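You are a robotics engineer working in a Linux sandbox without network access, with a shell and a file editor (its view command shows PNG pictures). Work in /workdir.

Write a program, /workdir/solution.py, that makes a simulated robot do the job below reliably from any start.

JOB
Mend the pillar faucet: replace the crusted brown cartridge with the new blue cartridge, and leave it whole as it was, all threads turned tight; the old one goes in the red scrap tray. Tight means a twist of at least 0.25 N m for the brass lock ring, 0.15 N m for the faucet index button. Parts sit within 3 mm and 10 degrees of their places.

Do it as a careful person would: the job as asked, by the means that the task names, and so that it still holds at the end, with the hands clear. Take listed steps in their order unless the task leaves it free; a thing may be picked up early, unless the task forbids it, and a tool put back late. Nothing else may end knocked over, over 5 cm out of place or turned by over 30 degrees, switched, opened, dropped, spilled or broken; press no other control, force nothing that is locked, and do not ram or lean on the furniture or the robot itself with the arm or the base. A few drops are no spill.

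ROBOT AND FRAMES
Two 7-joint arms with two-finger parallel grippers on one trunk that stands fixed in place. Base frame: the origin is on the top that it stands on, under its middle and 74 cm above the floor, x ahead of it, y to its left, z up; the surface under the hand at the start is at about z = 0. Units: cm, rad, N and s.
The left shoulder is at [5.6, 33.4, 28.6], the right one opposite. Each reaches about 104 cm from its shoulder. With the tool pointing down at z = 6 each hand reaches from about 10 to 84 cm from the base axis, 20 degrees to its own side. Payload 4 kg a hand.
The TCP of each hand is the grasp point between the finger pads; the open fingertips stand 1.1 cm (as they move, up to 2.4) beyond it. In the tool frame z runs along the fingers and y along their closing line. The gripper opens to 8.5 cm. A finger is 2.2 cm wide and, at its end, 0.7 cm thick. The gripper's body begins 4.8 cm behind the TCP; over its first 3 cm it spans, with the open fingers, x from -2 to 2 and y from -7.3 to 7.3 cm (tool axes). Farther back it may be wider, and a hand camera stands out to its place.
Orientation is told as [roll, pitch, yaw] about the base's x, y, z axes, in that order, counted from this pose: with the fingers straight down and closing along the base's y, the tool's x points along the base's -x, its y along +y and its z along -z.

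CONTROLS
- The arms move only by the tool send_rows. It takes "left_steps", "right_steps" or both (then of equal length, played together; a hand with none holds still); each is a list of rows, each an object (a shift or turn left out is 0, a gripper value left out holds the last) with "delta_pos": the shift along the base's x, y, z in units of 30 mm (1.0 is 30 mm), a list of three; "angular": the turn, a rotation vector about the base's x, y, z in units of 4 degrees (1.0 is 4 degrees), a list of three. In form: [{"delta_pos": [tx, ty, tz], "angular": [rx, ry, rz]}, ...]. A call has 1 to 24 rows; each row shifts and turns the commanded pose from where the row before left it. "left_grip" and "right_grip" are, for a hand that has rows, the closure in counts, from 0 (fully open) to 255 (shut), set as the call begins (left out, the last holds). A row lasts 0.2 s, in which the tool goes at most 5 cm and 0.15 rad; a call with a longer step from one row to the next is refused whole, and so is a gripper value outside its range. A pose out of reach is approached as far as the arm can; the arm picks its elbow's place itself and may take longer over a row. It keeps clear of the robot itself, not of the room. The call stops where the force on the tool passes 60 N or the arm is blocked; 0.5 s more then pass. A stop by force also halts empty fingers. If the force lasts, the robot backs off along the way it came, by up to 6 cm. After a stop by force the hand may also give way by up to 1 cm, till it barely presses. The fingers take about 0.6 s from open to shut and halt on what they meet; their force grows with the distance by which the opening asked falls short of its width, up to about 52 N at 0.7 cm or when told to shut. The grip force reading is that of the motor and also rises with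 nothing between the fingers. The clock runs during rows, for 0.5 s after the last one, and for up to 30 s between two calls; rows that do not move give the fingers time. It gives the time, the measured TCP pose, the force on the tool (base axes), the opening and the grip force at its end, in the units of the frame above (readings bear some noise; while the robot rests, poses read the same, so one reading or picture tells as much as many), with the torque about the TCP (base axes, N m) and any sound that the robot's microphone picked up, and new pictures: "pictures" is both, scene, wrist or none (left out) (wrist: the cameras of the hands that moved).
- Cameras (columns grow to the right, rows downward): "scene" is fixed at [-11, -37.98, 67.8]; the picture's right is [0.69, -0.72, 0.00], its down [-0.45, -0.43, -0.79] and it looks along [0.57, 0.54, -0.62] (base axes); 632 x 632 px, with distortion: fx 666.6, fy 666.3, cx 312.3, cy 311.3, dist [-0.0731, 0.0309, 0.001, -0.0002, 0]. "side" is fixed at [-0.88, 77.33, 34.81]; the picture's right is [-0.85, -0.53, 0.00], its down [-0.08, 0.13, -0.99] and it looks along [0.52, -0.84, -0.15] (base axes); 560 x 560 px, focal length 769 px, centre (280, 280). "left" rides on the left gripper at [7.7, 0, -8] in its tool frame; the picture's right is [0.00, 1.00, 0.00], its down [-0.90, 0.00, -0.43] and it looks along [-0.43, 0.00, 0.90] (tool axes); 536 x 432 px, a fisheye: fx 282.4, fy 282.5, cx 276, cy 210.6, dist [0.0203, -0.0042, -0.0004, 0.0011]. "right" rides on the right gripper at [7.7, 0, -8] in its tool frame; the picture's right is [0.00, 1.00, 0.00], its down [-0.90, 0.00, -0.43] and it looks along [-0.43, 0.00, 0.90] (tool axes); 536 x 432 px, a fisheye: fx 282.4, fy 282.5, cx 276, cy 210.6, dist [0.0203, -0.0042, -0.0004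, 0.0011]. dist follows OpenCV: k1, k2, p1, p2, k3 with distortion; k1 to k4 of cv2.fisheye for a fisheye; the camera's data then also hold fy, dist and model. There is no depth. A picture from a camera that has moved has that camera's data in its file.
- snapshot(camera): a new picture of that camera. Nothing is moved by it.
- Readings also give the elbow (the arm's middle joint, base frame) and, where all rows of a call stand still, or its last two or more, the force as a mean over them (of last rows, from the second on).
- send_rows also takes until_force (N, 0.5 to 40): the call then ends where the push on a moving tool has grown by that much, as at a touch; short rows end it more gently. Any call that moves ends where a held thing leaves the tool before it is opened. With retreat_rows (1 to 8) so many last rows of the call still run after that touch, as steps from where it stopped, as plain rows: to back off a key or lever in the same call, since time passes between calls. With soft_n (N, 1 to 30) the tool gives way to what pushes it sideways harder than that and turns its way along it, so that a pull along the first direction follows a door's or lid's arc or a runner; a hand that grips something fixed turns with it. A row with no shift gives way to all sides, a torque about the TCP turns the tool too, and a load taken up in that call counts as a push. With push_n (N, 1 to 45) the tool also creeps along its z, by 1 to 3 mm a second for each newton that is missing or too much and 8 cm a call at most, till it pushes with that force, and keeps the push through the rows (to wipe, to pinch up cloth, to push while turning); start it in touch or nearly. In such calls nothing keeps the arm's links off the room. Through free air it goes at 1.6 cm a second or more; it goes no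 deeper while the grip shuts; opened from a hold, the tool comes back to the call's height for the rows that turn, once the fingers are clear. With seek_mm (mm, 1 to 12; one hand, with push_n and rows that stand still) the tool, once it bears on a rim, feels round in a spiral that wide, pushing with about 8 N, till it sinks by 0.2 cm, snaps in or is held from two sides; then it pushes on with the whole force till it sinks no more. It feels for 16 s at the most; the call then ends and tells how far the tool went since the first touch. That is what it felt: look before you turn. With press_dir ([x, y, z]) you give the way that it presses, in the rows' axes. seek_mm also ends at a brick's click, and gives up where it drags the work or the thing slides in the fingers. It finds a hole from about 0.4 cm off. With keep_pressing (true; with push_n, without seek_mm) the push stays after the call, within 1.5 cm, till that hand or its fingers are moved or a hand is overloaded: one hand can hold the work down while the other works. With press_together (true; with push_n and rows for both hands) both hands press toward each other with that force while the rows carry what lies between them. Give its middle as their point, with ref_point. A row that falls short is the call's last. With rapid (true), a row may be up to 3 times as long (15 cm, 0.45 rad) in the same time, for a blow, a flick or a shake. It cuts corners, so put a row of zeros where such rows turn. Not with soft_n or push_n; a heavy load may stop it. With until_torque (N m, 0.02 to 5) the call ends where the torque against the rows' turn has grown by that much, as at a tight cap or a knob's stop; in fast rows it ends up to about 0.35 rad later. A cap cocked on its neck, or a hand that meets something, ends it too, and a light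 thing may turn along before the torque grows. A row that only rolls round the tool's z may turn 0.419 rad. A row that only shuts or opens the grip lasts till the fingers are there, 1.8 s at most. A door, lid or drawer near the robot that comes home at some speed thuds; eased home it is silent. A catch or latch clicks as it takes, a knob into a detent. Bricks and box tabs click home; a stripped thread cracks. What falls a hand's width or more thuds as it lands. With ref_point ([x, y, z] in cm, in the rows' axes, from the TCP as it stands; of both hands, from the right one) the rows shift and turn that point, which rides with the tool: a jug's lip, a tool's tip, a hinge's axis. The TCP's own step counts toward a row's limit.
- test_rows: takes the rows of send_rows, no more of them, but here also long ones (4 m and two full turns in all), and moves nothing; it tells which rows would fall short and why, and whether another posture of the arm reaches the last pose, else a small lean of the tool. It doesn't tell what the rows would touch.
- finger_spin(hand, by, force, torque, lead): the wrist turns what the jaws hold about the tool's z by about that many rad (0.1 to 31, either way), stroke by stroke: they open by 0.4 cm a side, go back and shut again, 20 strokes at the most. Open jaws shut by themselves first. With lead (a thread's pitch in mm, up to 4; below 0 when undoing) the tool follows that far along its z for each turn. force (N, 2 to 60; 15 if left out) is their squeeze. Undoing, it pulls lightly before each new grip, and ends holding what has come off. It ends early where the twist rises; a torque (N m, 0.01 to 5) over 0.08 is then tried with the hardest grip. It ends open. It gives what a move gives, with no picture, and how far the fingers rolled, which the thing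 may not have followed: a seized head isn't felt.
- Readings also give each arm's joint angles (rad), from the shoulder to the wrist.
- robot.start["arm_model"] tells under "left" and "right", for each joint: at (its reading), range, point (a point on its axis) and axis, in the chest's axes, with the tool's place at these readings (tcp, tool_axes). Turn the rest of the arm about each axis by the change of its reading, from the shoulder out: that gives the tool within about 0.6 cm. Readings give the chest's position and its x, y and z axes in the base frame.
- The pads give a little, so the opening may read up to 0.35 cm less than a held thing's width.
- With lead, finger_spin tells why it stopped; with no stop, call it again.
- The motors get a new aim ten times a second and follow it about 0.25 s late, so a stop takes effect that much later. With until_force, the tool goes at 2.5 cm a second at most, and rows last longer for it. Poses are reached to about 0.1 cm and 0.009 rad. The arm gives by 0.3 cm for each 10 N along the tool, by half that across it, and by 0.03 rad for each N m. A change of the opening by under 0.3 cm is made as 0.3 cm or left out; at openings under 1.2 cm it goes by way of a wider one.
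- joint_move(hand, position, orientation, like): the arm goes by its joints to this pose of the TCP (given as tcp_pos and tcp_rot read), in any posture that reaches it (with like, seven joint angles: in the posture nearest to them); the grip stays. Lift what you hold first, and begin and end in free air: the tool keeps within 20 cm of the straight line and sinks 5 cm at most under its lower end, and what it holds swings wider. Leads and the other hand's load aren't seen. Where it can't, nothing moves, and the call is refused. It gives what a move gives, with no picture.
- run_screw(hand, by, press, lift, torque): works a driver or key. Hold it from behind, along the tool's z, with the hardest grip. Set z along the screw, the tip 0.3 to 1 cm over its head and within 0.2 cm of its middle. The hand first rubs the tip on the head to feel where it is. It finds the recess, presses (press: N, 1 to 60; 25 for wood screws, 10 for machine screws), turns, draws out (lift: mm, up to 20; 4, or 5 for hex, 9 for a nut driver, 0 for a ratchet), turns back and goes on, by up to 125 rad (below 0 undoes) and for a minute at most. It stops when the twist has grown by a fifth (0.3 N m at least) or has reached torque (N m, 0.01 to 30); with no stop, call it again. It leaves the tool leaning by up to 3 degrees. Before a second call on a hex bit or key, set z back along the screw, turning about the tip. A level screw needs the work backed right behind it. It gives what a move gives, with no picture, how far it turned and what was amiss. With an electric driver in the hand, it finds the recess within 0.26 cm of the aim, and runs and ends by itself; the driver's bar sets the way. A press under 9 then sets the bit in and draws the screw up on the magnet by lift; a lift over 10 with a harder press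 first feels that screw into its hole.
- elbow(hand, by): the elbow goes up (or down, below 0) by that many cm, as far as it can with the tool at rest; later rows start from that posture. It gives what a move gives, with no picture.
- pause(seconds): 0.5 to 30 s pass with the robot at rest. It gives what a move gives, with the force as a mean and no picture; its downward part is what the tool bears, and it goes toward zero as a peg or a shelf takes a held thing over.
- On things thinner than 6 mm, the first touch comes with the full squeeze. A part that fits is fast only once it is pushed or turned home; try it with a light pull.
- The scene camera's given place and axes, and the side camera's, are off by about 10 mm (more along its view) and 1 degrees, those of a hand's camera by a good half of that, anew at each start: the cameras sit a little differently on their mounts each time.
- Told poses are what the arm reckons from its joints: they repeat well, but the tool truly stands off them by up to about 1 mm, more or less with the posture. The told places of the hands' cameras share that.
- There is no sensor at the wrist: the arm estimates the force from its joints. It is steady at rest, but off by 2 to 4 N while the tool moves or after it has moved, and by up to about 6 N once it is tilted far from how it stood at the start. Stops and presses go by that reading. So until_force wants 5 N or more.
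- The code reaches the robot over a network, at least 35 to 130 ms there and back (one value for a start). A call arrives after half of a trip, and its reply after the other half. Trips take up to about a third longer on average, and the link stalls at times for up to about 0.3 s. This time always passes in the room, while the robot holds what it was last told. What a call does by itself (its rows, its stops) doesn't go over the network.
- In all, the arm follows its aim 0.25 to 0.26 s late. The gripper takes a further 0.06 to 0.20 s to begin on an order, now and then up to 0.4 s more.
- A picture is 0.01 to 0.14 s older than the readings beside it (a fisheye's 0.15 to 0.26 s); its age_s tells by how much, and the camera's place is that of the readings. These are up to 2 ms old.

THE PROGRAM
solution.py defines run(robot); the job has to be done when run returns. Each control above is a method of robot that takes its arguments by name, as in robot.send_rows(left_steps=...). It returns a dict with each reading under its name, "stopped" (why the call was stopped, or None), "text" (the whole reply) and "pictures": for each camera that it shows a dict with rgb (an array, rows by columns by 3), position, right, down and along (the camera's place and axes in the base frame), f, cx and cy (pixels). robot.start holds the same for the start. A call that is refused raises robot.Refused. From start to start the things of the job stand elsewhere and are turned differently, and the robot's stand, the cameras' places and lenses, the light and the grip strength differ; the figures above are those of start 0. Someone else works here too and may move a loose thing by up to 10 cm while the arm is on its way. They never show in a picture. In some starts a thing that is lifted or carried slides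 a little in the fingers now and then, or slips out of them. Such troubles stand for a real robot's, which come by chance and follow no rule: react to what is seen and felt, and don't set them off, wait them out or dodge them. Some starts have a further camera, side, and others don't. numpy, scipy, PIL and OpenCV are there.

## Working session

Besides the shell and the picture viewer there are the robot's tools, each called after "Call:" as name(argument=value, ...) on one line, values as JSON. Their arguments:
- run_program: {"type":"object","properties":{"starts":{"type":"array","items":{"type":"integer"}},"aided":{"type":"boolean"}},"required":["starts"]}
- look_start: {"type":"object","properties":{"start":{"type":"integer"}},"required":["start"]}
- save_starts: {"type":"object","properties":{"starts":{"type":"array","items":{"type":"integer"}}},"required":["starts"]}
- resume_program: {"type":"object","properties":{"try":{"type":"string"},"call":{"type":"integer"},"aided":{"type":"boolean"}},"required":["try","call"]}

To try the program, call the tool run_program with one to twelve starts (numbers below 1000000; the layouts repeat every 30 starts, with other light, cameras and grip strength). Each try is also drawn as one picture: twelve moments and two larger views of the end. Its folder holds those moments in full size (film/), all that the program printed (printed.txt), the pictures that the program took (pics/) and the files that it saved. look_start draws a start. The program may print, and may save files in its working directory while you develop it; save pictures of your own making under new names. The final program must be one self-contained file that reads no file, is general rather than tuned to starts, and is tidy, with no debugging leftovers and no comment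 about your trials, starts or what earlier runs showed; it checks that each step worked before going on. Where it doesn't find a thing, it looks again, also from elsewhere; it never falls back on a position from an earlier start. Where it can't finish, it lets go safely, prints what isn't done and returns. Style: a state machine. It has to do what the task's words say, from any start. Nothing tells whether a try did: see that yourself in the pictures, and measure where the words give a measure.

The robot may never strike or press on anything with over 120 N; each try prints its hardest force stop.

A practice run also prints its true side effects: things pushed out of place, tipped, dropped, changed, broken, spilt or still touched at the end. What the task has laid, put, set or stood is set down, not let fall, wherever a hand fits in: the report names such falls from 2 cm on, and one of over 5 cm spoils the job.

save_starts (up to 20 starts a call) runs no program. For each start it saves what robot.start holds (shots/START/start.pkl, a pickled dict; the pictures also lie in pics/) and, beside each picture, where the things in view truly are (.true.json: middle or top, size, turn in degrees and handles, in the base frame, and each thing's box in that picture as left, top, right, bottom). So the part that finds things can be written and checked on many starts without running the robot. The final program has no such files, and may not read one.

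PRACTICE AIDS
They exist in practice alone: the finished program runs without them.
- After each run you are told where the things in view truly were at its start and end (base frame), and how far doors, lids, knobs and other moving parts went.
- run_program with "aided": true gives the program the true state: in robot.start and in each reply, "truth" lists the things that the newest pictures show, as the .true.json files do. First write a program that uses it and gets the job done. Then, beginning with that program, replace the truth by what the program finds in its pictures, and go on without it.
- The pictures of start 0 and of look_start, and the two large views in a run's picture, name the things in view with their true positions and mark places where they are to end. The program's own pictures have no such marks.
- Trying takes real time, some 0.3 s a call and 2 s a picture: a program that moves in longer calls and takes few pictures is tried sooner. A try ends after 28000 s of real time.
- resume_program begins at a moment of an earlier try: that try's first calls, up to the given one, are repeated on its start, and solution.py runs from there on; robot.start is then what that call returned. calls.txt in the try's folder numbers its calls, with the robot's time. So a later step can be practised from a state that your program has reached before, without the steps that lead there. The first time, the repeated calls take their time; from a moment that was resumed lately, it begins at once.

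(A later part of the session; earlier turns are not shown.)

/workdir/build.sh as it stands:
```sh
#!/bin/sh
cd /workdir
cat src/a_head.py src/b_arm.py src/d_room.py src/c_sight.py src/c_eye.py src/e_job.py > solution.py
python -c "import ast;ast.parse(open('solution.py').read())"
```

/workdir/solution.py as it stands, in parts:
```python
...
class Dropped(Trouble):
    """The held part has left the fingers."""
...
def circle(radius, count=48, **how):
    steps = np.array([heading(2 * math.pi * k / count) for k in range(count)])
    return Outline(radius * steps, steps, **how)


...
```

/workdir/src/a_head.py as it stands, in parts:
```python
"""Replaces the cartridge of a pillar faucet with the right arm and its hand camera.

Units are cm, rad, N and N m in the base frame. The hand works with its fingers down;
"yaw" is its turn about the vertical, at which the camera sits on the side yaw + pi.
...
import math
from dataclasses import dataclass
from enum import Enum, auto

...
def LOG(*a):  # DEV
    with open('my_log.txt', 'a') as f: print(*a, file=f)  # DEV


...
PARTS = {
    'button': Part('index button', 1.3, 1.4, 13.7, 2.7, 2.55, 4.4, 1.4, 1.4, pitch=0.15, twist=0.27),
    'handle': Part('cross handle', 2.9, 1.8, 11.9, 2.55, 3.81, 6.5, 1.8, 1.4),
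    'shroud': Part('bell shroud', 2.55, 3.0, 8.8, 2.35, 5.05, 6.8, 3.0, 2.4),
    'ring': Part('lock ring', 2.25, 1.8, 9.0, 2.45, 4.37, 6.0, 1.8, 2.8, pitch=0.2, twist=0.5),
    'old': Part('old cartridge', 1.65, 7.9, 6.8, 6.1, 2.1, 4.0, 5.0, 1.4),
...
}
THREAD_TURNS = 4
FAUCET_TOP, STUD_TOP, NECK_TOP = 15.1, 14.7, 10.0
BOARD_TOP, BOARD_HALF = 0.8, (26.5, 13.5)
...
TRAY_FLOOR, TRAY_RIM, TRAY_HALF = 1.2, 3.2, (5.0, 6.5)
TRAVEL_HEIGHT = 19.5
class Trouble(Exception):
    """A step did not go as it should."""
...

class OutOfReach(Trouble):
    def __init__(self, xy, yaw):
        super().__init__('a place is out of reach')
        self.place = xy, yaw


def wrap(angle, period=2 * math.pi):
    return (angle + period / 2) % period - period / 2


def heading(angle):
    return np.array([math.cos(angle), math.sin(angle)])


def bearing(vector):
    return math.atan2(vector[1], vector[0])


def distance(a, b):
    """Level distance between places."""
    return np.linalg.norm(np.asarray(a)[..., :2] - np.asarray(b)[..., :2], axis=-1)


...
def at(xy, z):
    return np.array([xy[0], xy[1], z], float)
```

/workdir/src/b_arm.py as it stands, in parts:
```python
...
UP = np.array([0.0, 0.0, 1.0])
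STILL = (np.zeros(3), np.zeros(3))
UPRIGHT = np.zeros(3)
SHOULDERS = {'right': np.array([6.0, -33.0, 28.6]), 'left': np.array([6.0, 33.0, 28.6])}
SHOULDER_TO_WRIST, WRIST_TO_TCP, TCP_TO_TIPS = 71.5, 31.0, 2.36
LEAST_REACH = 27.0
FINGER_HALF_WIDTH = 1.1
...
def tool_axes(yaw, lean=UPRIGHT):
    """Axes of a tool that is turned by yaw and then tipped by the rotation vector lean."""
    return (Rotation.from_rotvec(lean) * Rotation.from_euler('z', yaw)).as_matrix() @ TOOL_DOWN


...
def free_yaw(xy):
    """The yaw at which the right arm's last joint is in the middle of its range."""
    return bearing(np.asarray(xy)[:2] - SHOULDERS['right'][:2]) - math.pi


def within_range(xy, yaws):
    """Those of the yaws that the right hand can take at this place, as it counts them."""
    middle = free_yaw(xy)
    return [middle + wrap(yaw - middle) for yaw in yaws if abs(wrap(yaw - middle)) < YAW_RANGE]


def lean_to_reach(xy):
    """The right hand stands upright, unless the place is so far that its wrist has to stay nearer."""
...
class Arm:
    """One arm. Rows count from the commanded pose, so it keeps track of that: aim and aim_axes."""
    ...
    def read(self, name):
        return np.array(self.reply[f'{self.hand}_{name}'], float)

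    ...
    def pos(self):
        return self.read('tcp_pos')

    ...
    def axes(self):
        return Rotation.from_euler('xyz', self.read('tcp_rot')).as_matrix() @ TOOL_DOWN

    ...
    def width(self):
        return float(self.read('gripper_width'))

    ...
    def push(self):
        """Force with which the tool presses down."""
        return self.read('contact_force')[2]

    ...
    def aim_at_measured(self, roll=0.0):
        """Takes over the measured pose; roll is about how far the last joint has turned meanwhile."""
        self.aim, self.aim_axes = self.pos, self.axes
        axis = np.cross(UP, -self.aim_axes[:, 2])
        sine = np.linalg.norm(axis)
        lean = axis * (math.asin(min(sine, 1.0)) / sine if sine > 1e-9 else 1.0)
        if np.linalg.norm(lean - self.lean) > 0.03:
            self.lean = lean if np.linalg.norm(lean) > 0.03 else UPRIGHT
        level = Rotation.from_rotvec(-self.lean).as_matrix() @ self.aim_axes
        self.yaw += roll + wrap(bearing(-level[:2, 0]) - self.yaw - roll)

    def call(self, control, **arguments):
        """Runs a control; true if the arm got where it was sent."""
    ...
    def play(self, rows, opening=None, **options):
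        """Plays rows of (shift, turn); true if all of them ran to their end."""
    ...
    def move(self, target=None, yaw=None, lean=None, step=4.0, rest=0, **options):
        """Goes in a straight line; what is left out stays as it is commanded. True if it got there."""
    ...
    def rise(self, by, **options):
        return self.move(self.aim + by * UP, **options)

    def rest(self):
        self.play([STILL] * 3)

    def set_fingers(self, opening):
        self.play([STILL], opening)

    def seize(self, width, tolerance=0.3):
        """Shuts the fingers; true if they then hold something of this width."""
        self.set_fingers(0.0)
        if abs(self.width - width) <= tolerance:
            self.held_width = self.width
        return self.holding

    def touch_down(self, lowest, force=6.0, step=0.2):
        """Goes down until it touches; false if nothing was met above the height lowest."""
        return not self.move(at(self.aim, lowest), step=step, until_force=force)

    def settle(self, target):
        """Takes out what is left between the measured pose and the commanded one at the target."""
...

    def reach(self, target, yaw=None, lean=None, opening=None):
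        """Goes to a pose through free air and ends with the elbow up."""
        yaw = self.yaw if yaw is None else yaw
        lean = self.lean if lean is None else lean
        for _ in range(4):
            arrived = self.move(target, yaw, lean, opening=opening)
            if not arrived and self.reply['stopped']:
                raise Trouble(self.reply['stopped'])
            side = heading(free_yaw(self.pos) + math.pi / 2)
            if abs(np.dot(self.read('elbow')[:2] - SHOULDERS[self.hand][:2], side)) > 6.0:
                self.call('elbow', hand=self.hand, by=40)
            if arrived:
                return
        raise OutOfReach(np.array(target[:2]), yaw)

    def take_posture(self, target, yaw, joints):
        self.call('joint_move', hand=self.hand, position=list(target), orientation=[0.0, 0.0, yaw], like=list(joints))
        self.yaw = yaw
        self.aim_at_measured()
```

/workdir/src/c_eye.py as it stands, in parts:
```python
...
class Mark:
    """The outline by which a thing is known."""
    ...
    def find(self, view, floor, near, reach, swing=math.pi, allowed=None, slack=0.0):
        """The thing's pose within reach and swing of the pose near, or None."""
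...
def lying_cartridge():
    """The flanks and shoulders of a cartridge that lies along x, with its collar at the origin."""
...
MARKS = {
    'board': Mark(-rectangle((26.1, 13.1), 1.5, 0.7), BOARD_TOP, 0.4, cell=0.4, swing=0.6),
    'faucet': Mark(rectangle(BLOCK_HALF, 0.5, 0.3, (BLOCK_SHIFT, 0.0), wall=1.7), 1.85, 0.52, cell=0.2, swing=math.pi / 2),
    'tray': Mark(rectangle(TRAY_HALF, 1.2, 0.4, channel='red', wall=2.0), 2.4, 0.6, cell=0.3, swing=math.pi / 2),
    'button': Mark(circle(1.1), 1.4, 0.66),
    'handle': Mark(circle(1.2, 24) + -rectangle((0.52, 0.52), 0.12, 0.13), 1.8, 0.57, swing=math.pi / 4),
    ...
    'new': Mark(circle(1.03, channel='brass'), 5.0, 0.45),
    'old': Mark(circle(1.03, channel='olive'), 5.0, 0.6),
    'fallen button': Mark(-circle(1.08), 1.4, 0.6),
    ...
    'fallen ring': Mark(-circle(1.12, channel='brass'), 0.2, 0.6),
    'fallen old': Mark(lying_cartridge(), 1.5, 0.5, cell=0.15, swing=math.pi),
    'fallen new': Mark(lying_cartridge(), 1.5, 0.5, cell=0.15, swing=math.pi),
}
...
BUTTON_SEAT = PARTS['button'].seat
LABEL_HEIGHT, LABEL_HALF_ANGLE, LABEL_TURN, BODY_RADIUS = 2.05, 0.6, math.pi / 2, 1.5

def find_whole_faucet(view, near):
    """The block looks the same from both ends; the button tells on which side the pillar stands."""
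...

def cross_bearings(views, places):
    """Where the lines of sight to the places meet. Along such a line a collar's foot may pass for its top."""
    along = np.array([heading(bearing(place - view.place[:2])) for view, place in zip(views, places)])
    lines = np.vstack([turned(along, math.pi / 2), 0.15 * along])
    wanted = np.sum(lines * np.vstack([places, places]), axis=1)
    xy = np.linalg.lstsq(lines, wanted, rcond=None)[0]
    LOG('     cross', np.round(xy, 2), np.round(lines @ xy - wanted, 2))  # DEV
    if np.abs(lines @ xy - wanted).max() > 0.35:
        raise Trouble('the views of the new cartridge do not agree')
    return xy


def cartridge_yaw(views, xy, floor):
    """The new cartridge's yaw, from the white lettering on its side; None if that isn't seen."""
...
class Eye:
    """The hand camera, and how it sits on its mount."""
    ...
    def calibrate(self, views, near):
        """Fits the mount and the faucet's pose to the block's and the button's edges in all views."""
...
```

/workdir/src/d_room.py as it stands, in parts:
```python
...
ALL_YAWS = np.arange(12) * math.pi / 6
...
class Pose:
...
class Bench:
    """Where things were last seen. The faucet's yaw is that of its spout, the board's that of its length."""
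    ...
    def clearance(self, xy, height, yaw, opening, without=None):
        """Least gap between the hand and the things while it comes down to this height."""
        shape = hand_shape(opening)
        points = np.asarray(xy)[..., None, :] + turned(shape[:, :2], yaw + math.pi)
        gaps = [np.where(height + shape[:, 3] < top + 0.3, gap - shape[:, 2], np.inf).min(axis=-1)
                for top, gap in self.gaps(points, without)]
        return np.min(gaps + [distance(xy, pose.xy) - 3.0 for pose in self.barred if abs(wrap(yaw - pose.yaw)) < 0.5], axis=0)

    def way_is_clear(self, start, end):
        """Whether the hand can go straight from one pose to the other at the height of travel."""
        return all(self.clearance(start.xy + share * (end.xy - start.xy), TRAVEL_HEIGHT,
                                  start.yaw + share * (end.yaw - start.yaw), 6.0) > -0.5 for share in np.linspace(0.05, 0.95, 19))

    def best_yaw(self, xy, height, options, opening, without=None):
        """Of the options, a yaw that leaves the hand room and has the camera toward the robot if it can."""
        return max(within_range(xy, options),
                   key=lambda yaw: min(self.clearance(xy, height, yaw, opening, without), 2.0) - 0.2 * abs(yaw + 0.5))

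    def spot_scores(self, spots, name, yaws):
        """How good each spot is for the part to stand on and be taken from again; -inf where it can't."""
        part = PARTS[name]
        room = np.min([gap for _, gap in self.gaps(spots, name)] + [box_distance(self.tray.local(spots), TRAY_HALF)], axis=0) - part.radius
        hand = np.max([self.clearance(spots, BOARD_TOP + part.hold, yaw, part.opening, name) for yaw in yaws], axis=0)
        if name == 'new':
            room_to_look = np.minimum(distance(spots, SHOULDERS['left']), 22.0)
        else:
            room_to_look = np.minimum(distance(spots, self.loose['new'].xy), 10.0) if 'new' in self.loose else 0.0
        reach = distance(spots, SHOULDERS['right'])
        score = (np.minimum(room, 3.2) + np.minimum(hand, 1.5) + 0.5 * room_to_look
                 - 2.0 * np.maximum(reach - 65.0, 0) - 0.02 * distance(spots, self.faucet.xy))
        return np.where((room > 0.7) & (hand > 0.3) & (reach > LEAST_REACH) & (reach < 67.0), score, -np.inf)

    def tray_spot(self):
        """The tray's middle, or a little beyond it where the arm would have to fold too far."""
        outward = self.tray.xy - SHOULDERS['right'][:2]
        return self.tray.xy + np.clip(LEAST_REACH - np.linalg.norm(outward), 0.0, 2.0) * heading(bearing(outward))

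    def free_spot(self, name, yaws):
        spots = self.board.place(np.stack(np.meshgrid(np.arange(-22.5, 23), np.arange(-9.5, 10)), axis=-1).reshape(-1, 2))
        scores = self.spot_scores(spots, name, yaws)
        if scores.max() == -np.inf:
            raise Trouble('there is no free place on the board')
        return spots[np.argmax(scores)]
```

```bash
cd /workdir && cp -r src /workdir/dev/src_before_locate && python - <<'EOF'
def sub(f, pairs):
    s=open(f).read()
    for a,b in pairs:
        assert s.count(a)==1,(f,a,s.count(a))
        s=s.replace(a,b)
    open(f,'w').write(s)
def between(f,a,b):
    s=open(f).read(); i=s.index(a); return s[i:s.index(b,i)]

sub('src/a_head.py',[
('''"""Replaces the cartridge of a pillar faucet with the right arm and its hand camera.

''','''"""Replaces the cartridge of a pillar faucet.

The right arm and its hand camera do the work; the left arm helps to stand up a part that has fallen over.
'''),
('''Units are cm, rad, N and N m in the base frame. The hand works with its fingers down;''','''Units are cm, rad, N and N m in the base frame. A hand works with its fingers down;'''),
('from dataclasses import dataclass','from dataclasses import dataclass, replace'),
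('''THREAD_TURNS = 4
''','''CARTRIDGES = ('old', 'new')
BY_COLLAR = PARTS['old']
BY_BODY = replace(BY_COLLAR, hold=2.7, width=3.15, opening=4.8)    # a lying cartridge
BODY_RADIUS, BODY_MIDDLE, COLLAR_MIDDLE = 1.5, 1.75, 4.25
THREAD_TURNS = 4
'''),
(between('src/a_head.py','class OutOfReach','def wrap'),'''class Barred(Trouble):
    """The hand cannot take the pose that has this place and yaw."""

    def __init__(self, why, xy, yaw):
        super().__init__(why)
        self.place = np.array(xy[:2]), yaw


'''),
])
sub('src/b_arm.py',[
('''        sine = np.linalg.norm(axis)
        lean = axis * (math.asin(min(sine, 1.0)) / sine if sine > 1e-9 else 1.0)
''','''        sine = np.linalg.norm(axis)
        lean = axis * math.atan2(sine, -self.aim_axes[2, 2]) / max(sine, 1e-9)
'''),
(between('src/b_arm.py','    def reach(self','    def take_posture'),'''    def reach(self, target, yaw=None, lean=None, **options):
        """Goes to a pose through free air and ends with the elbow up."""
        yaw = self.yaw if yaw is None else yaw
        lean = self.lean if lean is None else lean
        shoulder = SHOULDERS[self.hand]
        for _ in range(4):
            arrived = self.move(target, yaw, lean, **options)
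            if not arrived and self.reply['stopped']:
                raise Barred(self.reply['stopped'], target, yaw)
            side = heading(bearing(self.pos - WRIST_TO_TCP * self.axes[:, 2] - shoulder) + math.pi / 2)
            if abs(np.dot((self.read('elbow') - shoulder)[:2], side)) > 6.0:
                self.call('elbow', hand=self.hand, by=40)
            if arrived:
                return
        raise Barred('a place is out of reach', target, yaw)

'''),
('''    def seize(self, width, tolerance=0.3):
        """Shuts the fingers; true if they then hold something of this width."""
        self.set_fingers(0.0)
        if abs(self.width - width) <= tolerance:
            self.held_width = self.width
        return self.holding
''','''    def seize(self, part, tolerance=0.3):
        self.set_fingers(0.0)
        if abs(self.width - part.width) > tolerance:
            raise Trouble('the fingers did not close on the part')
        self.held_width = self.width
'''),
('LEAST_REACH = 27.0','LEAST_REACH, MOST_REACH = 27.0, 67.0'),
("STILL = (np.zeros(3), np.zeros(3))","LEFT = np.array([0.0, 1.0, 0.0])\nSTILL = (np.zeros(3), np.zeros(3))"),
])
sub('src/d_room.py',[
("def spot_scores(self, spots, name, yaws):","def spot_scores(self, spots, name, yaws, hands=('right',)):"),
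('''        reach = distance(spots, SHOULDERS['right'])
        score = (np.minimum(room, 3.2) + np.minimum(hand, 1.5) + 0.5 * room_to_look
                 - 2.0 * np.maximum(reach - 65.0, 0) - 0.02 * distance(spots, self.faucet.xy))
        return np.where((room > 0.7) & (hand > 0.3) & (reach > LEAST_REACH) & (reach < 67.0), score, -np.inf)
''','''        reaches = [distance(spots, SHOULDERS[side]) for side in hands]
        near, far = np.min(reaches, axis=0), np.max(reaches, axis=0)
        score = (np.minimum(room, 3.2) + np.minimum(hand, 1.5) + 0.5 * room_to_look
                 - 2.0 * np.maximum(far - MOST_REACH + 2.0, 0) - 0.02 * distance(spots, self.faucet.xy))
        return np.where((room > 0.7) & (hand > 0.3) & (near > LEAST_REACH) & (far < MOST_REACH), score, -np.inf)
'''),
("def free_spot(self, name, yaws):","def free_spot(self, name, yaws, hands=('right',)):"),
("scores = self.spot_scores(spots, name, yaws)","scores = self.spot_scores(spots, name, yaws, hands)"),
('''    def spot_scores(''','''    def open_yaws(self, xy, height, opening, without=None):
        """The yaws, in fine steps, at which the hand has room over this place."""
        return [yaw for yaw in within_range(xy, np.arange(24) * math.pi / 12) if self.clearance(xy, height, yaw, opening, without) > 0.5]

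    def vantage(self, xy):
        """The nearest place toward the board's middle over which the hand can turn freely."""
        places = np.linspace(xy, self.board.xy, 20)
        return next((place for place in places if LEAST_REACH < distance(place, SHOULDERS['right']) < MOST_REACH - 1.0
                     and len(self.open_yaws(place, TRAVEL_HEIGHT, 6.8)) >= 12), places[-1])

    def spot_scores('''),
])
sub('src/c_eye.py',[
("LABEL_HEIGHT, LABEL_HALF_ANGLE, LABEL_TURN, BODY_RADIUS = 2.05, 0.6, math.pi / 2, 1.5","LABEL_HEIGHT, LABEL_HALF_ANGLE, LABEL_TURN = 2.05, 0.6, math.pi / 2"),
("'old': Mark(circle(1.03, channel='olive'), 5.0, 0.6)","'old': Mark(circle(1.03, channel='olive'), 5.0, 0.5)"),
("'fallen old': Mark(lying_cartridge(), 1.5, 0.5,","'fallen old': Mark(lying_cartridge(), 1.8, 0.5,"),
("'fallen new': Mark(lying_cartridge(), 1.5, 0.5,","'fallen new': Mark(lying_cartridge(), BODY_RADIUS, 0.55,"),
('''def cross_bearings(''','''def agreed_pose(views, bench, look, near):
    """The pose of a part with this look on which most views agree, and their number.

    A mark that is taken at a wrong height falls on another place in each view, which tells a part's two ends apart.
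    """
    for reach in (3.5, 2.0):
        poses = [pose for pose in (find_part(view, bench, look, near, reach) for view in views) if pose]
        if not poses:
            return near, 0
        near = Pose(np.median([pose.xy for pose in poses], axis=0), poses[0].yaw)
    apart = 0.3 if MARKS[look].outline.channel else 0.7
    period = 2 * MARKS[look].swing or 0.1
    same = max(([other for other in poses if distance(pose.xy, other.xy) < apart and abs(wrap(pose.yaw - other.yaw, period)) < 0.2]
                for pose in poses), key=len)
    turn = np.mean([wrap(pose.yaw - same[0].yaw, period) for pose in same])
    LOG('     agree', look, len(same), 'of', len(views), np.round([p.xy for p in poses], 2).tolist())  # DEV
    return Pose(np.mean([pose.xy for pose in same], axis=0), same[0].yaw + turn), len(same)


def cross_bearings('''),
])
EOF
cat > src/e_job.py <<'EOF'


# ---------------------------------------------------------------------------- job

HELPER_REST = (36.0, 60.0, 36.0)
HELPER_POSTURE = (-1.47, 0.93, -1.96, 1.42, 0.94, 1.97, 1.93)
HELPER_YAWS = np.arange(3, 8) * math.pi / 6
WORK_POSTURE = (0.91, 0.4, -0.22, 1.32, 0.09, 1.43, 2.01)
LOOKOUTS = [((29.0, 8.0, 32.0), 0.0), ((33.0, -6.0, 30.0), -0.6), ((31.0, 20.0, 30.0), 0.3), ((27.0, 6.0, 32.0), -2.6)]
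MEETING = np.array([37.0, 0.0, 33.0])
POINTING_LEFT = np.array([math.pi / 2, 0.0, 0.0])
STROKE = 2.0
GRIP_ANGLES = {'handle': math.pi / 4 + np.arange(4) * math.pi / 2, 'new': np.arange(4) * math.pi / 2}
MOST_TROUBLES = 9


class State(Enum):
    SURVEY = auto()         # find the faucet, calibrate the camera on it, find the other things
    TAKE_OFF = auto()       # unscrew or pull the part off the faucet
    PUT_AWAY = auto()       # stand the held part on the board, the old cartridge in the tray
    PICK = auto()           # take the part from where it stands
    PLACE = auto()          # lower the held part onto the faucet
    FASTEN = auto()         # screw or press it home and check that
    RECOVER = auto()        # after trouble: get the hands free
    LOCATE = auto()         # search for the part and see which way up it is
    PICK_FALLEN = auto()    # take a part that lies on its side or head
    HAND_OVER = auto()      # pass it to the left hand
    STAND_UP = auto()       # the left hand stands it on its foot
    FINISH = auto()
    GIVE_UP = auto()


class Job:
    """The state machine. Each state's method returns the next state; trouble leads to RECOVER."""

    def __init__(self, robot):
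        self.arm, self.helper = Arm(robot, 'right'), Arm(robot, 'left')
        self.eye, self.bench = Eye(self.arm), Bench()
        self.to_take_off = ['button', 'handle', 'shroud', 'ring', 'old']
        self.to_fit = ['new', 'ring', 'shroud', 'handle', 'button']
        self.loosened = set()           # threaded parts that may sit on the faucet without being screwed on
        self.fallen = False             # the part in turn is not on its foot
        self.held_yaw = 0.0             # of the hand against the held part
        self.held_offset = np.zeros(3)  # of the TCP from the place under the held part
        self.troubles = []              # (state, trouble) with the part in turn

    def run(self):
        state = State.SURVEY
        while state:
            self.eye.tag = f'{state.name.lower()}_{self.name}'; LOG('==', self.eye.tag)  # DEV
            try:
                state = getattr(self, state.name.lower())()
            except Trouble as trouble:
                LOG('!!', state.name, self.name, trouble); print('!!', state.name, self.name, str(trouble)[:40])  # DEV
                self.troubles.append((state, trouble))
                if isinstance(trouble, Barred):
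                    self.bench.barred.append(Pose(*trouble.place))
                state = State.RECOVER if len(self.troubles) < MOST_TROUBLES else State.GIVE_UP

    @property
    def name(self):
        """The part in hand or next in turn."""
        return next(iter(self.to_take_off + self.to_fit), None)

    @property
    def part(self):
        return PARTS[self.name]

    @property
    def round_grip(self):
        """How the part is held where its turn doesn't matter."""
        return BY_COLLAR if self.name in CARTRIDGES else self.part

    def next_part(self):
        (self.to_take_off or self.to_fit).pop(0)
        self.troubles, self.bench.barred, self.fallen = [], [], False
        return State.TAKE_OFF if self.to_take_off else State.PICK if self.to_fit else State.FINISH

    # ------------------------------------------------------------------------ moving and looking

    def travel(self, target, yaw, lean=UPRIGHT, opening=None):
        """Goes up, over and down; near the robot or the leaflet it turns the hand over the board's middle."""
        arm = self.arm
        level = arm.aim[2]
        if distance(arm.aim, target) > 2.0 or abs(yaw - arm.yaw) > 0.2:
            level = max(TRAVEL_HEIGHT, target[2])
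            if arm.aim[2] < level - 0.1:
                arm.reach(at(arm.aim, level))
            if not self.bench.way_is_clear(Pose(arm.aim[:2], arm.yaw), Pose(target[:2], yaw)):
                arm.reach(at(self.bench.board.xy, level))
                arm.reach(arm.aim, yaw, lean)
        arm.reach(at(target, max(level, target[2])), yaw, lean, opening=opening)
        if target[2] < level - 0.1:
            arm.reach(target, step=0.5, until_force=15.0)

    def lookouts(self):
        """Views of the whole bench, each from another place."""
        for place, yaw in LOOKOUTS:
            self.arm.reach(at(self.arm.aim, max(self.arm.aim[2], TRAVEL_HEIGHT)))
            self.arm.reach(place, yaw, UPRIGHT)
            yield self.eye.look()

    def views_around(self, xy, height, options):
        """Views from over one place, at yaws that lie well apart among the options."""
        yaws = [min(options, key=lambda yaw: abs(yaw - self.arm.yaw), default=free_yaw(xy))]
        for _ in range(4):
            apart = [min(abs(wrap(yaw - taken)) for taken in yaws) for yaw in options]
            if max(apart, default=0.0) > 0.7:
                yaws.append(options[int(np.argmax(apart))])
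        for yaw in sorted(yaws, reverse=True):
            self.travel(at(xy, height), yaw)
            yield self.eye.look()

    def look_for(self, what, find, views=()):
        """The first pose that find gives, from these views and then from the lookouts."""
        for view in chain(views, self.lookouts()):
            pose = find(view)
            if pose:
                return pose
        raise Trouble(f'the {what} is not to be seen')

    def find_tray(self, view):
        return MARKS['tray'].find(view, BOARD_TOP, Pose(view.place[:2]), 30.0)

    def keep_track(self, view):
        """Takes in where the things that stand in the hand's way are now."""
        bench = self.bench
        bench.tray = MARKS['tray'].find(view, BOARD_TOP, bench.tray, 12.0, swing=0.7) or bench.tray
        if 'old' not in self.to_take_off:
            bench.loose['old'] = bench.tray
        if 'new' in bench.loose:
            bench.loose['new'] = find_part(view, bench, 'new', bench.loose['new'], 12.0) or bench.loose['new']

    def confirm(self, view, pose, reach=1.5):
        """The loose part's exact pose, which has to be near the given one."""
        seen = find_part(view, self.bench, 'fallen ' * self.fallen + self.name, pose, reach)
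        if seen is None:
            raise Trouble(f'the {self.part.label} is no longer where it was')
        self.bench.loose[self.name] = seen
        LOG('   seen', self.name, np.round(seen.xy, 2), round(math.degrees(seen.yaw) - 180, 1))  # DEV
        return seen

    def over_faucet(self, turn=None, opening=None):
        """Brings the hand over the pillar and measures the faucet anew. turn: of the hand against the spout."""
        bench, mark = self.bench, MARKS['faucet']

        def yaw():
            middle = free_yaw(bench.faucet.xy)
            return middle if turn is None else middle + wrap(bench.faucet.yaw + turn - middle)
        for _ in range(4):
            last = bench.faucet
            self.travel(at(last.xy, TRAVEL_HEIGHT), yaw(), opening=opening)
            view = self.eye.look()
            bench.faucet = (mark.find(view, BOARD_TOP, last, 1.0, swing=0.06)
                            or self.look_for('faucet', lambda seen: mark.find(seen, BOARD_TOP, last, 14.0, swing=1.0), [view]))
            LOG('   faucet', np.round(bench.faucet.xy, 2), round(math.degrees(bench.faucet.yaw) - 180, 1))  # DEV
            if distance(bench.faucet.xy, self.arm.aim) < 1.0 and abs(bench.faucet.yaw - last.yaw) < 0.1:
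                return bench.faucet.xy, yaw()
        raise Trouble('the faucet does not stay in its place')

    def approach_faucet(self):
        """Brings the empty hand over the faucet, turned so that the fingers fit the part on it."""
        turn = min(GRIP_ANGLES.get(self.name, ALL_YAWS), key=lambda angle: abs(wrap(self.bench.faucet.yaw + angle + 0.6)))
        xy, yaw = self.over_faucet(None if self.part.pitch else turn, self.part.opening)
        self.arm.move(at(xy, TRAVEL_HEIGHT), yaw)

    def close_in(self, target, yaw=None):
        """Lowers the open fingers round a part, feeling for anything in their way."""
        arm = self.arm
        arm.move(at(target, arm.aim[2]), yaw)
        over = at(target, min(target[2] + 1.0, arm.aim[2]))
        if not arm.touch_down(over[2], force=12.0, step=0.5):
            arm.settle(over)
            if not arm.touch_down(target[2], force=10.0, step=0.35) or arm.pos[2] < target[2] + 0.4:
                return
        raise Barred(f'the fingers do not get round the {self.part.label}', target, arm.yaw)

    def set_down(self, arm, target, opening):
        """Stands the held part on what is under it, lets go and rises clear of it."""
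        arm.reach(target + 1.3 * UP, step=0.5, until_force=15.0)
        if not arm.touch_down(target[2] - 1.2):
            raise Trouble(f'there is nothing under the {self.part.label}')
        arm.set_fingers(opening)
        self.bench.loose[self.name] = Pose(target[:2] - self.held_offset[:2], arm.yaw - self.held_yaw)
        arm.move(at(arm.aim, self.bench.floor(target[:2]) + self.part.height + 4.0), step=2.0)

    def park_helper(self):
        helper = self.helper
        if not (helper.move(at(helper.aim, max(helper.aim[2], MEETING[2]))) and helper.move(HELPER_REST, lean=UPRIGHT)):
            raise Trouble('the left hand does not get out of the way')
        if helper.read('elbow')[1] < 55.0:
            helper.take_posture(HELPER_REST, 1.0, HELPER_POSTURE)

    # ------------------------------------------------------------------------ taking apart

    def survey(self):
        arm, bench = self.arm, self.bench
        self.park_helper()
        arm.take_posture(*LOOKOUTS[0], WORK_POSTURE)
        views = []

        def find_faucet(view):
            views[:] = [view]
            return find_whole_faucet(view, arm.pos[:2])
        faucet = self.look_for('faucet', find_faucet)
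        for turn in (2.2, 0.75, -0.75, -2.2):
            arm.reach(at(faucet.xy, TRAVEL_HEIGHT), free_yaw(faucet.xy) + turn)
            views.append(self.eye.look())
        bench.faucet = self.eye.calibrate(views, faucet)
        bench.board = self.look_for('board', lambda view: MARKS['board'].find(view, 0.0, Pose(faucet.xy, math.pi / 2), 22.0), views[:1])
        bench.tray = self.look_for('tray', self.find_tray, views)
        bench.loose['new'] = self.look_for('new cartridge', lambda view: find_part(view, bench, 'new', Pose(view.place[:2]), 30.0), views)
        return State.TAKE_OFF

    def take_off(self):
        arm, part = self.arm, self.part
        self.approach_faucet()
        self.close_in(at(self.bench.faucet.xy, part.seat + part.hold))
        arm.seize(part)
        if part.pitch:
            self.unscrew()
        else:
            self.pull_off()
        self.held_yaw, self.held_offset = arm.yaw - self.bench.faucet.yaw, part.hold * UP
        if not arm.move(at(arm.aim, TRAVEL_HEIGHT), step=1.5):
            raise Trouble(f'the {part.label} does not come up')
        return State.PUT_AWAY

    def unscrew(self):
        """Turns in strokes, following the thread, until a light pull lifts the part."""
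        arm, part = self.arm, self.part
        middle, done = arm.yaw, 0.0
        free_height = part.seat + part.hold + THREAD_TURNS * part.pitch + 0.05
        arm.move(yaw=middle + 0.24, step=0.06, rest=2)
        while done < 2 * math.pi * (THREAD_TURNS + 2.5):
            stroke = middle + STROKE - arm.yaw
            climb = np.clip(free_height - arm.aim[2], 0.0, part.pitch * stroke / (2 * math.pi))
            start = arm.yaw
            arm.move(arm.aim + climb * UP, middle + STROKE)
            done += arm.yaw - start
            if done > 2 * math.pi * THREAD_TURNS + 0.3 or self.name in self.loosened:
                before = arm.push
                self.loosened.add(self.name)
                arm.rise(0.4, step=0.2, rest=2)
                if before - arm.push < 6.0:
                    return
                self.loosened.discard(self.name)
                arm.rise(-0.4)
            arm.set_fingers(part.width + 1.1)
            arm.move(yaw=middle - STROKE)
            arm.seize(part)
        raise Trouble(f'the {part.label} does not come off')

    def pull_off(self):
        """Pulls the part out of its fit, first slowly, then briskly. If the load stays, the block has come along."""
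        arm = self.arm
        start, unloaded = arm.aim, arm.push
        for pulls in ([(0.3, 0.1)] * {'handle': 2, 'shroud': 6}.get(self.name, 10), [(3.0, 3.0)]):
            for length, step in pulls:
                arm.rise(length, step=step, rest=2)
            if unloaded - arm.push < 10.0:
                return
            arm.move(start, step=0.15)
        raise Trouble(f'the {self.part.label} is stuck')

    def put_away(self):
        arm, bench, name, part = self.arm, self.bench, self.name, self.part
        scrap, leaning = name == 'old' and not self.fallen, np.any(arm.lean)
        yaws = [arm.yaw] if leaning else ALL_YAWS
        for _ in range(4):
            xy = bench.tray_spot() if scrap else bench.free_spot(name, yaws)
            target = at(xy, bench.floor(xy)) + self.held_offset
            yaw = arm.yaw if leaning else bench.best_yaw(xy, target[2], yaws, part.opening, name)
            self.travel(at(target, TRAVEL_HEIGHT), yaw, arm.lean)
            view = self.eye.look()
            if scrap:
                bench.tray = self.look_for('tray', self.find_tray, [view])
            self.keep_track(view)
            if (distance(bench.tray_spot(), arm.aim) < 1.0) if scrap else (bench.spot_scores(xy, name, [yaw]) > -np.inf):
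                break
        else:
            raise Trouble(f'the place for the {part.label} does not stay free')
        self.set_down(arm, target, max(part.opening, arm.width + 1.0))
        self.eye.look()  # DEV
        return State.LOCATE if self.fallen else self.next_part() if self.to_take_off else State.PICK

    # ------------------------------------------------------------------------ putting together

    def pick(self):
        arm, bench, name, part = self.arm, self.bench, self.name, self.part
        view = self.look_down_on(bench.loose[name].xy)
        self.keep_track(view)
        pose = self.confirm(view, bench.loose[name], 2.5)
        if np.any(lean_to_reach(pose.xy)):
            return self.fetch(pose)
        floor = bench.floor(pose.xy)
        hover = floor + part.height + 4.0
        if name == 'new':
            pose = self.study_cartridge(pose, hover)
            if pose is None:
                return self.fetch(bench.loose[name])
        angles = GRIP_ANGLES.get(name, ALL_YAWS)
        if not part.pitch:
            angles = [angle for angle in angles if within_range(bench.faucet.xy, [bench.faucet.yaw + angle])]
        yaw = bench.best_yaw(pose.xy, floor + part.hold, pose.yaw + np.array(angles), part.opening, name)
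        if name == 'new' and bench.clearance(pose.xy, floor + part.hold, yaw, part.opening, name) < 0.3:
            return self.fetch(pose)
        self.travel(at(pose.xy, hover), yaw, opening=part.opening)
        seen = self.confirm(self.eye.look(), pose)
        self.held_yaw, self.held_offset = yaw - pose.yaw, part.hold * UP
        self.close_in(at((pose if name == 'new' else seen).xy, floor + part.hold), seen.yaw + self.held_yaw)
        self.take(part)
        return State.PUT_AWAY if self.to_take_off else State.PLACE

    def look_down_on(self, xy):
        lean = lean_to_reach(xy)
        yaw = free_yaw(xy) if np.any(lean) else self.bench.best_yaw(xy, TRAVEL_HEIGHT, ALL_YAWS, 8.5)
        self.travel(at(xy, TRAVEL_HEIGHT), yaw, lean, self.part.opening)
        return self.eye.look()

    def study_cartridge(self, pose, hover):
        """The new cartridge's place and turn, from the sides that there is room on; None if they don't tell."""
        options = self.bench.open_yaws(pose.xy, hover, self.part.opening, 'new')
        if len(options) < 5:
            return None
        views, places = zip(*((view, self.confirm(view, pose).xy) for view in self.views_around(pose.xy, hover, options)))
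        pose = self.bench.loose['new'] = Pose(cross_bearings(views, places))
        yaw = cartridge_yaw(views, pose.xy, self.bench.floor(pose.xy))
        return None if yaw is None else Pose(pose.xy, yaw)

    def fetch(self, pose):
        """Takes a part from a far or narrow place, to stand it in a better one."""
        grip, floor, lean = self.round_grip, self.bench.floor(pose.xy), lean_to_reach(pose.xy)
        yaw = free_yaw(pose.xy) if np.any(lean) else self.bench.best_yaw(pose.xy, floor + grip.hold, ALL_YAWS, grip.opening, self.name)
        tips = (grip.hold - TCP_TO_TIPS + FINGER_HALF_WIDTH * np.linalg.norm(lean)) * UP
        self.held_yaw, self.held_offset = yaw - pose.yaw, tips - TCP_TO_TIPS * tool_axes(yaw, lean)[:, 2]
        self.travel(at(pose.xy + self.held_offset[:2], floor + grip.height + 4.0), yaw, lean, grip.opening)
        self.close_in(at(self.confirm(self.eye.look(), pose).xy, floor) + self.held_offset)
        self.take(grip, tolerance=2.2 if self.name == 'handle' else 0.3)
        return State.PUT_AWAY

    def take(self, grip, tolerance=0.3):
        self.arm.seize(grip, tolerance)
        del self.bench.loose[self.name]
        self.arm.rise(3.0, step=1.0)

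    def place(self):
        arm, name, part = self.arm, self.name, self.part
        xy, yaw = self.over_faucet(None if part.pitch else self.held_yaw)
        over = at(xy, (NECK_TOP if name == 'new' else STUD_TOP) + part.hold + 0.8)
        if not arm.move(over, yaw, step=2.0):
            raise Trouble('the way down is blocked')
        arm.settle(over)
        rests = part.seat + part.hold + {'new': 2.3, 'shroud': 0.15}.get(name, THREAD_TURNS * part.pitch)
        slack = 0.25 if name == 'button' else 0.7
        self.loosened.add(name)
        arm.touch_down(rests - 0.6, force=10.0 if name == 'shroud' else 7.0)
        LOG('   rests', name, round(arm.pos[2] - rests, 2))  # DEV
        if arm.pos[2] > rests + slack:
            self.eye.look()  # DEV
            arm.play([STILL] * 3, push_n=12, seek_mm=5)
            arm.aim_at_measured()
            if arm.pos[2] > rests + slack:
                raise Trouble(f'the {part.label} does not go on')
        if name == 'new':
            arm.touch_down(part.seat + part.hold - 0.6, force=36.0)
            arm.move(at(arm.aim, arm.pos[2]))
            if arm.pos[2] > part.seat + part.hold + 1.2:
                raise Trouble('the new cartridge does not go in')
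        return State.FASTEN

    def fasten(self):
        arm, name, part = self.arm, self.name, self.part
        if part.pitch:
            self.screw_on()
        arm.set_fingers(part.opening)
        proud = self.feel_top()
        if proud > {'new': -0.4, 'shroud': -0.4, 'handle': 0.15}.get(name, math.inf):
            self.press()
            proud = self.feel_top()
        arm.move(at(arm.aim, TRAVEL_HEIGHT), step=2.0)
        self.eye.look()  # DEV
        if not -0.4 < proud < (0.4 if name == 'new' else 0.27):
            raise Trouble(f'the {part.label} is not seated')
        return self.next_part()

    def feel_top(self):
        """Touches the part's upper face with the fingertips and tells how far it stands over its place."""
        arm, part = self.arm, self.part
        home = part.seat + part.face + TCP_TO_TIPS
        arm.move(at(arm.aim, max(arm.aim[2], home + 1.5)), step=2.0)
        if abs(arm.width - part.straddle) > 0.3:
            arm.set_fingers(part.straddle)
        arm.touch_down(home - 0.7, step=0.12)
        LOG('   proud', self.name, round(arm.pos[2] - home, 2))  # DEV
        return arm.pos[2] - home

    def press(self):
        """Presses harder and harder with the fingertips, until the part snaps in or takes a firm push."""
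        arm = self.arm
        arm.sounds = ''
        for _ in range(14):
            if not arm.rise(-0.3, rest=2) or 'snap' in arm.sounds or arm.push > 46.0:
                return

    def screw_on(self):
        """Runs the part down its thread with a light grip, then tightens it with a hard one."""
        arm, part = self.arm, self.part
        middle, left = arm.yaw, 2 * math.pi * THREAD_TURNS
        self.loosened.discard(self.name)
        while left > 1.0:
            arm.set_fingers(part.width - 0.35)
            start = arm.yaw
            by = min(left - 0.9, start - (middle - STROKE))
            if not arm.move(arm.aim - part.pitch * by / (2 * math.pi) * UP, start - by) and start - arm.yaw < 0.2:
                raise Trouble(f'the {part.label} does not turn')
            left -= start - arm.yaw
            arm.set_fingers(part.width + 1.1)
            height = part.seat + part.hold + part.pitch * left / (2 * math.pi)
            if abs(arm.aim[2] - height) > 0.15:
                arm.move(at(arm.aim, height))
            arm.move(yaw=middle + (STROKE if left > 1.0 else 1.0))
        for _ in range(8):
            if self.tighten(middle - 1.0) > 0.8 * part.twist:
                return
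            arm.move(yaw=middle + 1.0)
        raise Trouble(f'the {part.label} does not get tight')

    def tighten(self, last_yaw):
        """One hard stroke. Tells the twist at its end: how far the torque falls as the fingers open."""
        arm, part = self.arm, self.part
        arm.seize(part)
        arm.rest()
        zero = arm.twist
        row = (-part.pitch * 0.07 / (2 * math.pi) * UP, -0.07 * UP)
        arm.play([row] * int((arm.yaw - last_yaw) / 0.07), until_torque=0.22)
        arm.aim_at_measured()
        arm.move(rest=2)
        for _ in range(8):
            if arm.twist - zero > part.twist + 0.04:
                break
            arm.move(yaw=arm.yaw - 0.04, rest=2)
        loaded = arm.twist
        arm.set_fingers(part.width + 1.1)
        arm.rest()
        LOG('   twist', self.name, round(loaded - arm.twist, 2))  # DEV
        return loaded - arm.twist

    # ------------------------------------------------------------------------ trouble

    def recover(self):
        arm, helper, bench = self.arm, self.helper, self.bench
        failed = next(state for state, _ in reversed(self.troubles) if state is not State.RECOVER)
        if failed in (State.SURVEY, State.FINISH):
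            arm.move(at(arm.aim, max(arm.aim[2], 28.0)))
            return failed
        if helper.holding:
            return State.STAND_UP
        self.eye.look()  # DEV
        if failed in (State.HAND_OVER, State.STAND_UP):
            bench.loose.setdefault(self.name, Pose((helper if failed is State.STAND_UP else arm).pos[:2]))
            helper.set_fingers(self.round_grip.opening)
            helper.move(helper.aim - 8.0 * helper.aim_axes[:, 2], step=2.0)
            self.park_helper()
            arm.reach(MEETING, lean=UPRIGHT)
        carrying = arm.holding and failed not in (State.TAKE_OFF, State.FASTEN)
        if not carrying:
            arm.set_fingers(max(self.part.opening, BY_BODY.opening * self.fallen))
        arm.move(at(arm.aim, max(arm.aim[2], TRAVEL_HEIGHT)), step=0.3 if carrying and failed is State.PLACE else 1.5)
        return State.PUT_AWAY if carrying else State.TAKE_OFF if failed is State.FASTEN else State.LOCATE

    def locate(self):
        """Searches round the part's last place, then all over the bench. What is found nowhere is on the faucet."""
        arm, bench, name = self.arm, self.bench, self.name
        last = bench.loose.setdefault(name, Pose(arm.pos[:2]))
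        looks = [look for look in ('fallen ' + name, name) if look in MARKS]
        vantage = bench.vantage(last.xy)
        self.travel(at(vantage, TRAVEL_HEIGHT), bench.best_yaw(vantage, TRAVEL_HEIGHT, ALL_YAWS, 8.5), opening=self.part.opening)
        searches = chain([(self.eye.look(), last, 13.0)], ((view, Pose(view.place[:2]), 30.0) for view in self.lookouts()))
        examined = []
        for view, near, reach in searches:
            for guess in filter(None, (find_part(view, bench, look, near, reach, examined) for look in looks)):
                vantage = bench.vantage(guess.xy)
                views = list(self.views_around(vantage, TRAVEL_HEIGHT, bench.open_yaws(vantage, TRAVEL_HEIGHT, 6.8)))
                (pose, votes), look = max(((agreed_pose(views, bench, look, guess), look) for look in looks), key=lambda item: item[0][1])
                if votes > max(len(views) / 2, 1):
                    bench.loose[name], self.fallen = pose, look != name
                    LOG('   located', look, np.round(pose.xy, 2), round(math.degrees(pose.yaw)))  # DEV
                    return State.PICK_FALLEN if self.fallen else State.PICK
                examined.append(guess.xy)
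        del bench.loose[name]
        self.fallen = False
        if self.to_take_off or self.part.pitch:
            return State.TAKE_OFF
        self.approach_faucet()
        return State.FASTEN

    def pick_fallen(self):
        """A cartridge is taken across its body, a part that stands on its head by its rim."""
        bench, name = self.bench, self.name
        pose, grip, yaws = bench.loose[name], self.part, ALL_YAWS
        xy = pose.xy
        if name in CARTRIDGES:
            xy, grip, yaws = pose.place((BODY_MIDDLE - COLLAR_MIDDLE, 0.0)), BY_BODY, [pose.yaw, pose.yaw + math.pi]
        target = at(xy, bench.floor(xy) + grip.hold)
        yaw = bench.best_yaw(xy, target[2], yaws, grip.opening, name)
        self.travel(at(xy, TRAVEL_HEIGHT), yaw, opening=grip.opening)
        self.confirm(self.eye.look(), pose, 0.8)
        self.held_yaw, self.held_offset = yaw - pose.yaw, grip.hold * UP
        try:
            self.close_in(target)
        except Barred:
            if name != 'old' or bench.floor(xy) != TRAY_FLOOR:
                raise
            return self.next_part()     # it lies against the tray's wall, but in the tray
        self.take(grip)
        return State.HAND_OVER

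    def hand_over(self):
        """The right hand turns the part's top to the left; the left fingers take it between the right ones."""
        arm, helper, part, grip = self.arm, self.helper, self.part, self.round_grip
        if self.name in CARTRIDGES:
            yaw, lean = within_range(MEETING, [math.pi / 2 + self.held_yaw])[0], UPRIGHT
            foot = MEETING - BODY_MIDDLE * LEFT - (BY_BODY.hold - BODY_RADIUS) * UP
        else:
            yaw, lean = -math.pi, POINTING_LEFT
            foot = MEETING + (part.hold - part.height) * LEFT
        arm.reach(at(arm.aim, TRAVEL_HEIGHT))
        arm.reach(MEETING, yaw)
        arm.reach(MEETING, yaw, lean)
        arm.settle(MEETING)
        target = foot + grip.hold * LEFT
        helper.reach(target + 25.0 * LEFT, 1.5 * math.pi)
        helper.reach(target + 6.0 * LEFT, lean=-POINTING_LEFT, opening=grip.opening)
        helper.settle(target + 6.0 * LEFT)
        self.eye.look()  # DEV
        if not helper.move(target, step=0.5, rest=2, until_force=12.0):
            raise Trouble(f'the left fingers do not get round the {part.label}')
        helper.seize(grip)
        self.eye.look()  # DEV
        return State.STAND_UP

    def stand_up(self):
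        arm, helper, bench, grip = self.arm, self.helper, self.bench, self.round_grip
        arm.set_fingers(max(grip.opening, BY_BODY.opening))
        arm.move(arm.aim - 8.0 * LEFT, step=2.0)
        arm.reach(MEETING - 45.0 * LEFT, lean=UPRIGHT)
        helper.reach(at(helper.aim, MEETING[2]), lean=UPRIGHT)
        xy = bench.free_spot(self.name, HELPER_YAWS, hands=('left', 'right'))
        self.held_offset = grip.hold * UP
        target = at(xy, bench.floor(xy)) + self.held_offset
        helper.reach(helper.aim, max(HELPER_YAWS, key=lambda yaw: bench.clearance(xy, target[2], yaw, grip.opening, self.name)))
        helper.reach(at(xy, TRAVEL_HEIGHT + 4.0))
        self.set_down(helper, target, grip.opening)
        self.park_helper()
        arm.reach(MEETING, free_yaw(MEETING))
        return State.LOCATE

    # ------------------------------------------------------------------------ end

    def finish(self):
        self.travel(at(self.bench.faucet.xy, 30.0), -0.3, opening=8.5)
        self.eye.look()  # DEV

    def give_up(self):
        for arm in (self.helper, self.arm):
            try:
                if arm.holding:
                    arm.move(lean=UPRIGHT)
                    arm.touch_down(2.0, step=0.5)
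                arm.set_fingers(min(arm.width + 1.5, 8.5))
                arm.move(at(arm.aim, max(arm.aim[2], 28.0)), step=1.5)
            except Trouble as trouble:
                print(f'The {arm.hand} hand may not be clear: {trouble}.')
        self.eye.look()  # DEV
        undone = ([f'take off the {PARTS[name].label}' for name in self.to_take_off]
                  + [f'fit the {PARTS[name].label}' for name in self.to_fit])
        print(f'Stopped because {self.troubles[-1][1]}. Not done: {", ".join(undone) or "move the hand away"}.')


def run(robot):
    try:  # DEV
        Job(robot).run()  # DEV
    except Exception as e:  # DEV
        LOG(traceback.format_exc()); print('CRASH', repr(e))  # DEV
    return  # DEV
    Job(robot).run()
EOF
sed -i 's/^from enum import Enum, auto$/from enum import Enum, auto\nfrom itertools import chain/' src/a_head.py; ./build.sh; python -m pyflakes solution.py 2>&1 | head; wc -l solution.py
```

```text
python3.13: No module named pyflakes
1358 solution.py
```

```bash
cd /workdir && python - <<'EOF'
s=open('src/c_eye.py').read()
s=s.replace("""    apart = 0.3 if MARKS[look].outline.channel else 0.7
    period = 2 * MARKS[look].swing or 0.1
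""","""    apart = 0.3 if MARKS[look].outline.channel else 0.7
    period = 2 * (MARKS[look].swing or math.pi)
""")
open('src/c_eye.py','w').write(s)
s=open('src/e_job.py').read()
s=s.replace("""seen = find_part(view, self.bench, 'fallen ' * self.fallen + self.name, pose, reach)""","""seen = find_part(view, self.bench, f'fallen {self.name}' if self.fallen else self.name, pose, reach)""")
s=s.replace("""arm.set_fingers(max(self.part.opening, BY_BODY.opening * self.fallen))""","""arm.set_fingers(max(self.part.opening, BY_BODY.opening if self.fallen else 0.0))""")
s=s.replace("""('fallen ' + name, name)""","""(f'fallen {name}', name)""")
open('src/e_job.py','w').write(s)
EOF
cat > dev/fault.py <<'EOF'


class FaultJob(Job):
    """Lets parts fall on purpose: DROPS holds (state, name)."""
    DROPS = {('away', n) for n in ('button', 'shroud', 'ring', 'old')} | {('place', n) for n in ('new', 'ring', 'shroud', 'handle', 'button')}

    def let_fall(self, when, goal):
        if (when, self.name) not in self.DROPS or self.fallen or np.any(self.arm.lean):
            return
        self.DROPS = self.DROPS - {(when, self.name)}
        arm = self.arm
        rng = np.random.default_rng(int(abs(arm.pos[0] * 1000 + arm.reply['time'] * 100)))
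        arm.reach(at(arm.aim, TRAVEL_HEIGHT))
        start = arm.aim; goal = at(goal(), TRAVEL_HEIGHT); L = distance(start, goal)
        f = rng.uniform(3.0, L) / L if when == 'away' else rng.uniform(0, max(L - 5, 0.1)) / L
        arm.move(start + f * (goal - start))
        LOG('DROP', self.name, round(f * L, 1), round(L, 1))
        arm.move(arm.aim + (goal - start) / L * min(3.0, (1 - f) * L + 1), opening=max(self.part.opening, arm.width + 1), rest=3)
        arm.rest()
        raise Dropped('test drop')

    def put_away(self):
        self.let_fall('away', lambda: self.bench.tray_spot() if self.name == 'old' else self.bench.free_spot(self.name, ALL_YAWS))
        return Job.put_away(self)

    def place(self):
        self.let_fall('place', lambda: self.bench.faucet.xy)
        return Job.place(self)


def run(robot):
    try:
        FaultJob(robot).run()
    except Exception as e:
        LOG(traceback.format_exc()); print('CRASH', repr(e))
EOF
sed -i "s/; print('!!', state.name, self.name, str(trouble)\[:40\])  # DEV/; 'test' in str(trouble) or print('!!', state.name, self.name, str(trouble)[:40])  # DEV/" src/e_job.py
./build.sh && cat dev/fault.py >> solution.py
cat > dev/story.py <<'EOF'
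import sys,re
# compact story of a run: states, troubles, truths of the part in turn
short={'faucet index button':'button','cross handle':'handle','faucet bell shroud':'shroud','brass lock ring':'ring','crusted brown cartridge':'old','new blue cartridge':'new'}
for r in sys.argv[1:]:
    out=[];t='0';name='';T={}
    for l in open(f'runs/{r}/my_log.txt'):
        g=re.match(r'\[(\d+)',l)
        if g: t=g[1]
        g=re.match(r'\s+T (.*) \[(.*)\] (\S+) tilt (\S+)',l)
        if g and g[1] in short: T[short[g[1]]]=f'[{g[2]}]t{g[4]}'.replace(', ',' ')
        if l.startswith('=='):
            st,nm=l[3:].strip().rsplit('_',1)
            if nm!=name: out.append(f'\n {t}s {nm}:'); name=nm
            if st!='recover': out.append(st)
        elif l.startswith('!!'): out.append('<'+' '.join(l.split()[3:])[:45]+'>')
        elif l.startswith('   located'): out.append('('+re.sub(r'\s+',' ',l[11:].strip())+' T'+T.get(name,'?')+')')
        elif l.startswith('Traceback'): out.append('CRASH')
    print(r,' '.join(out),t+'s')
EOF
```

```text
(no output)
```

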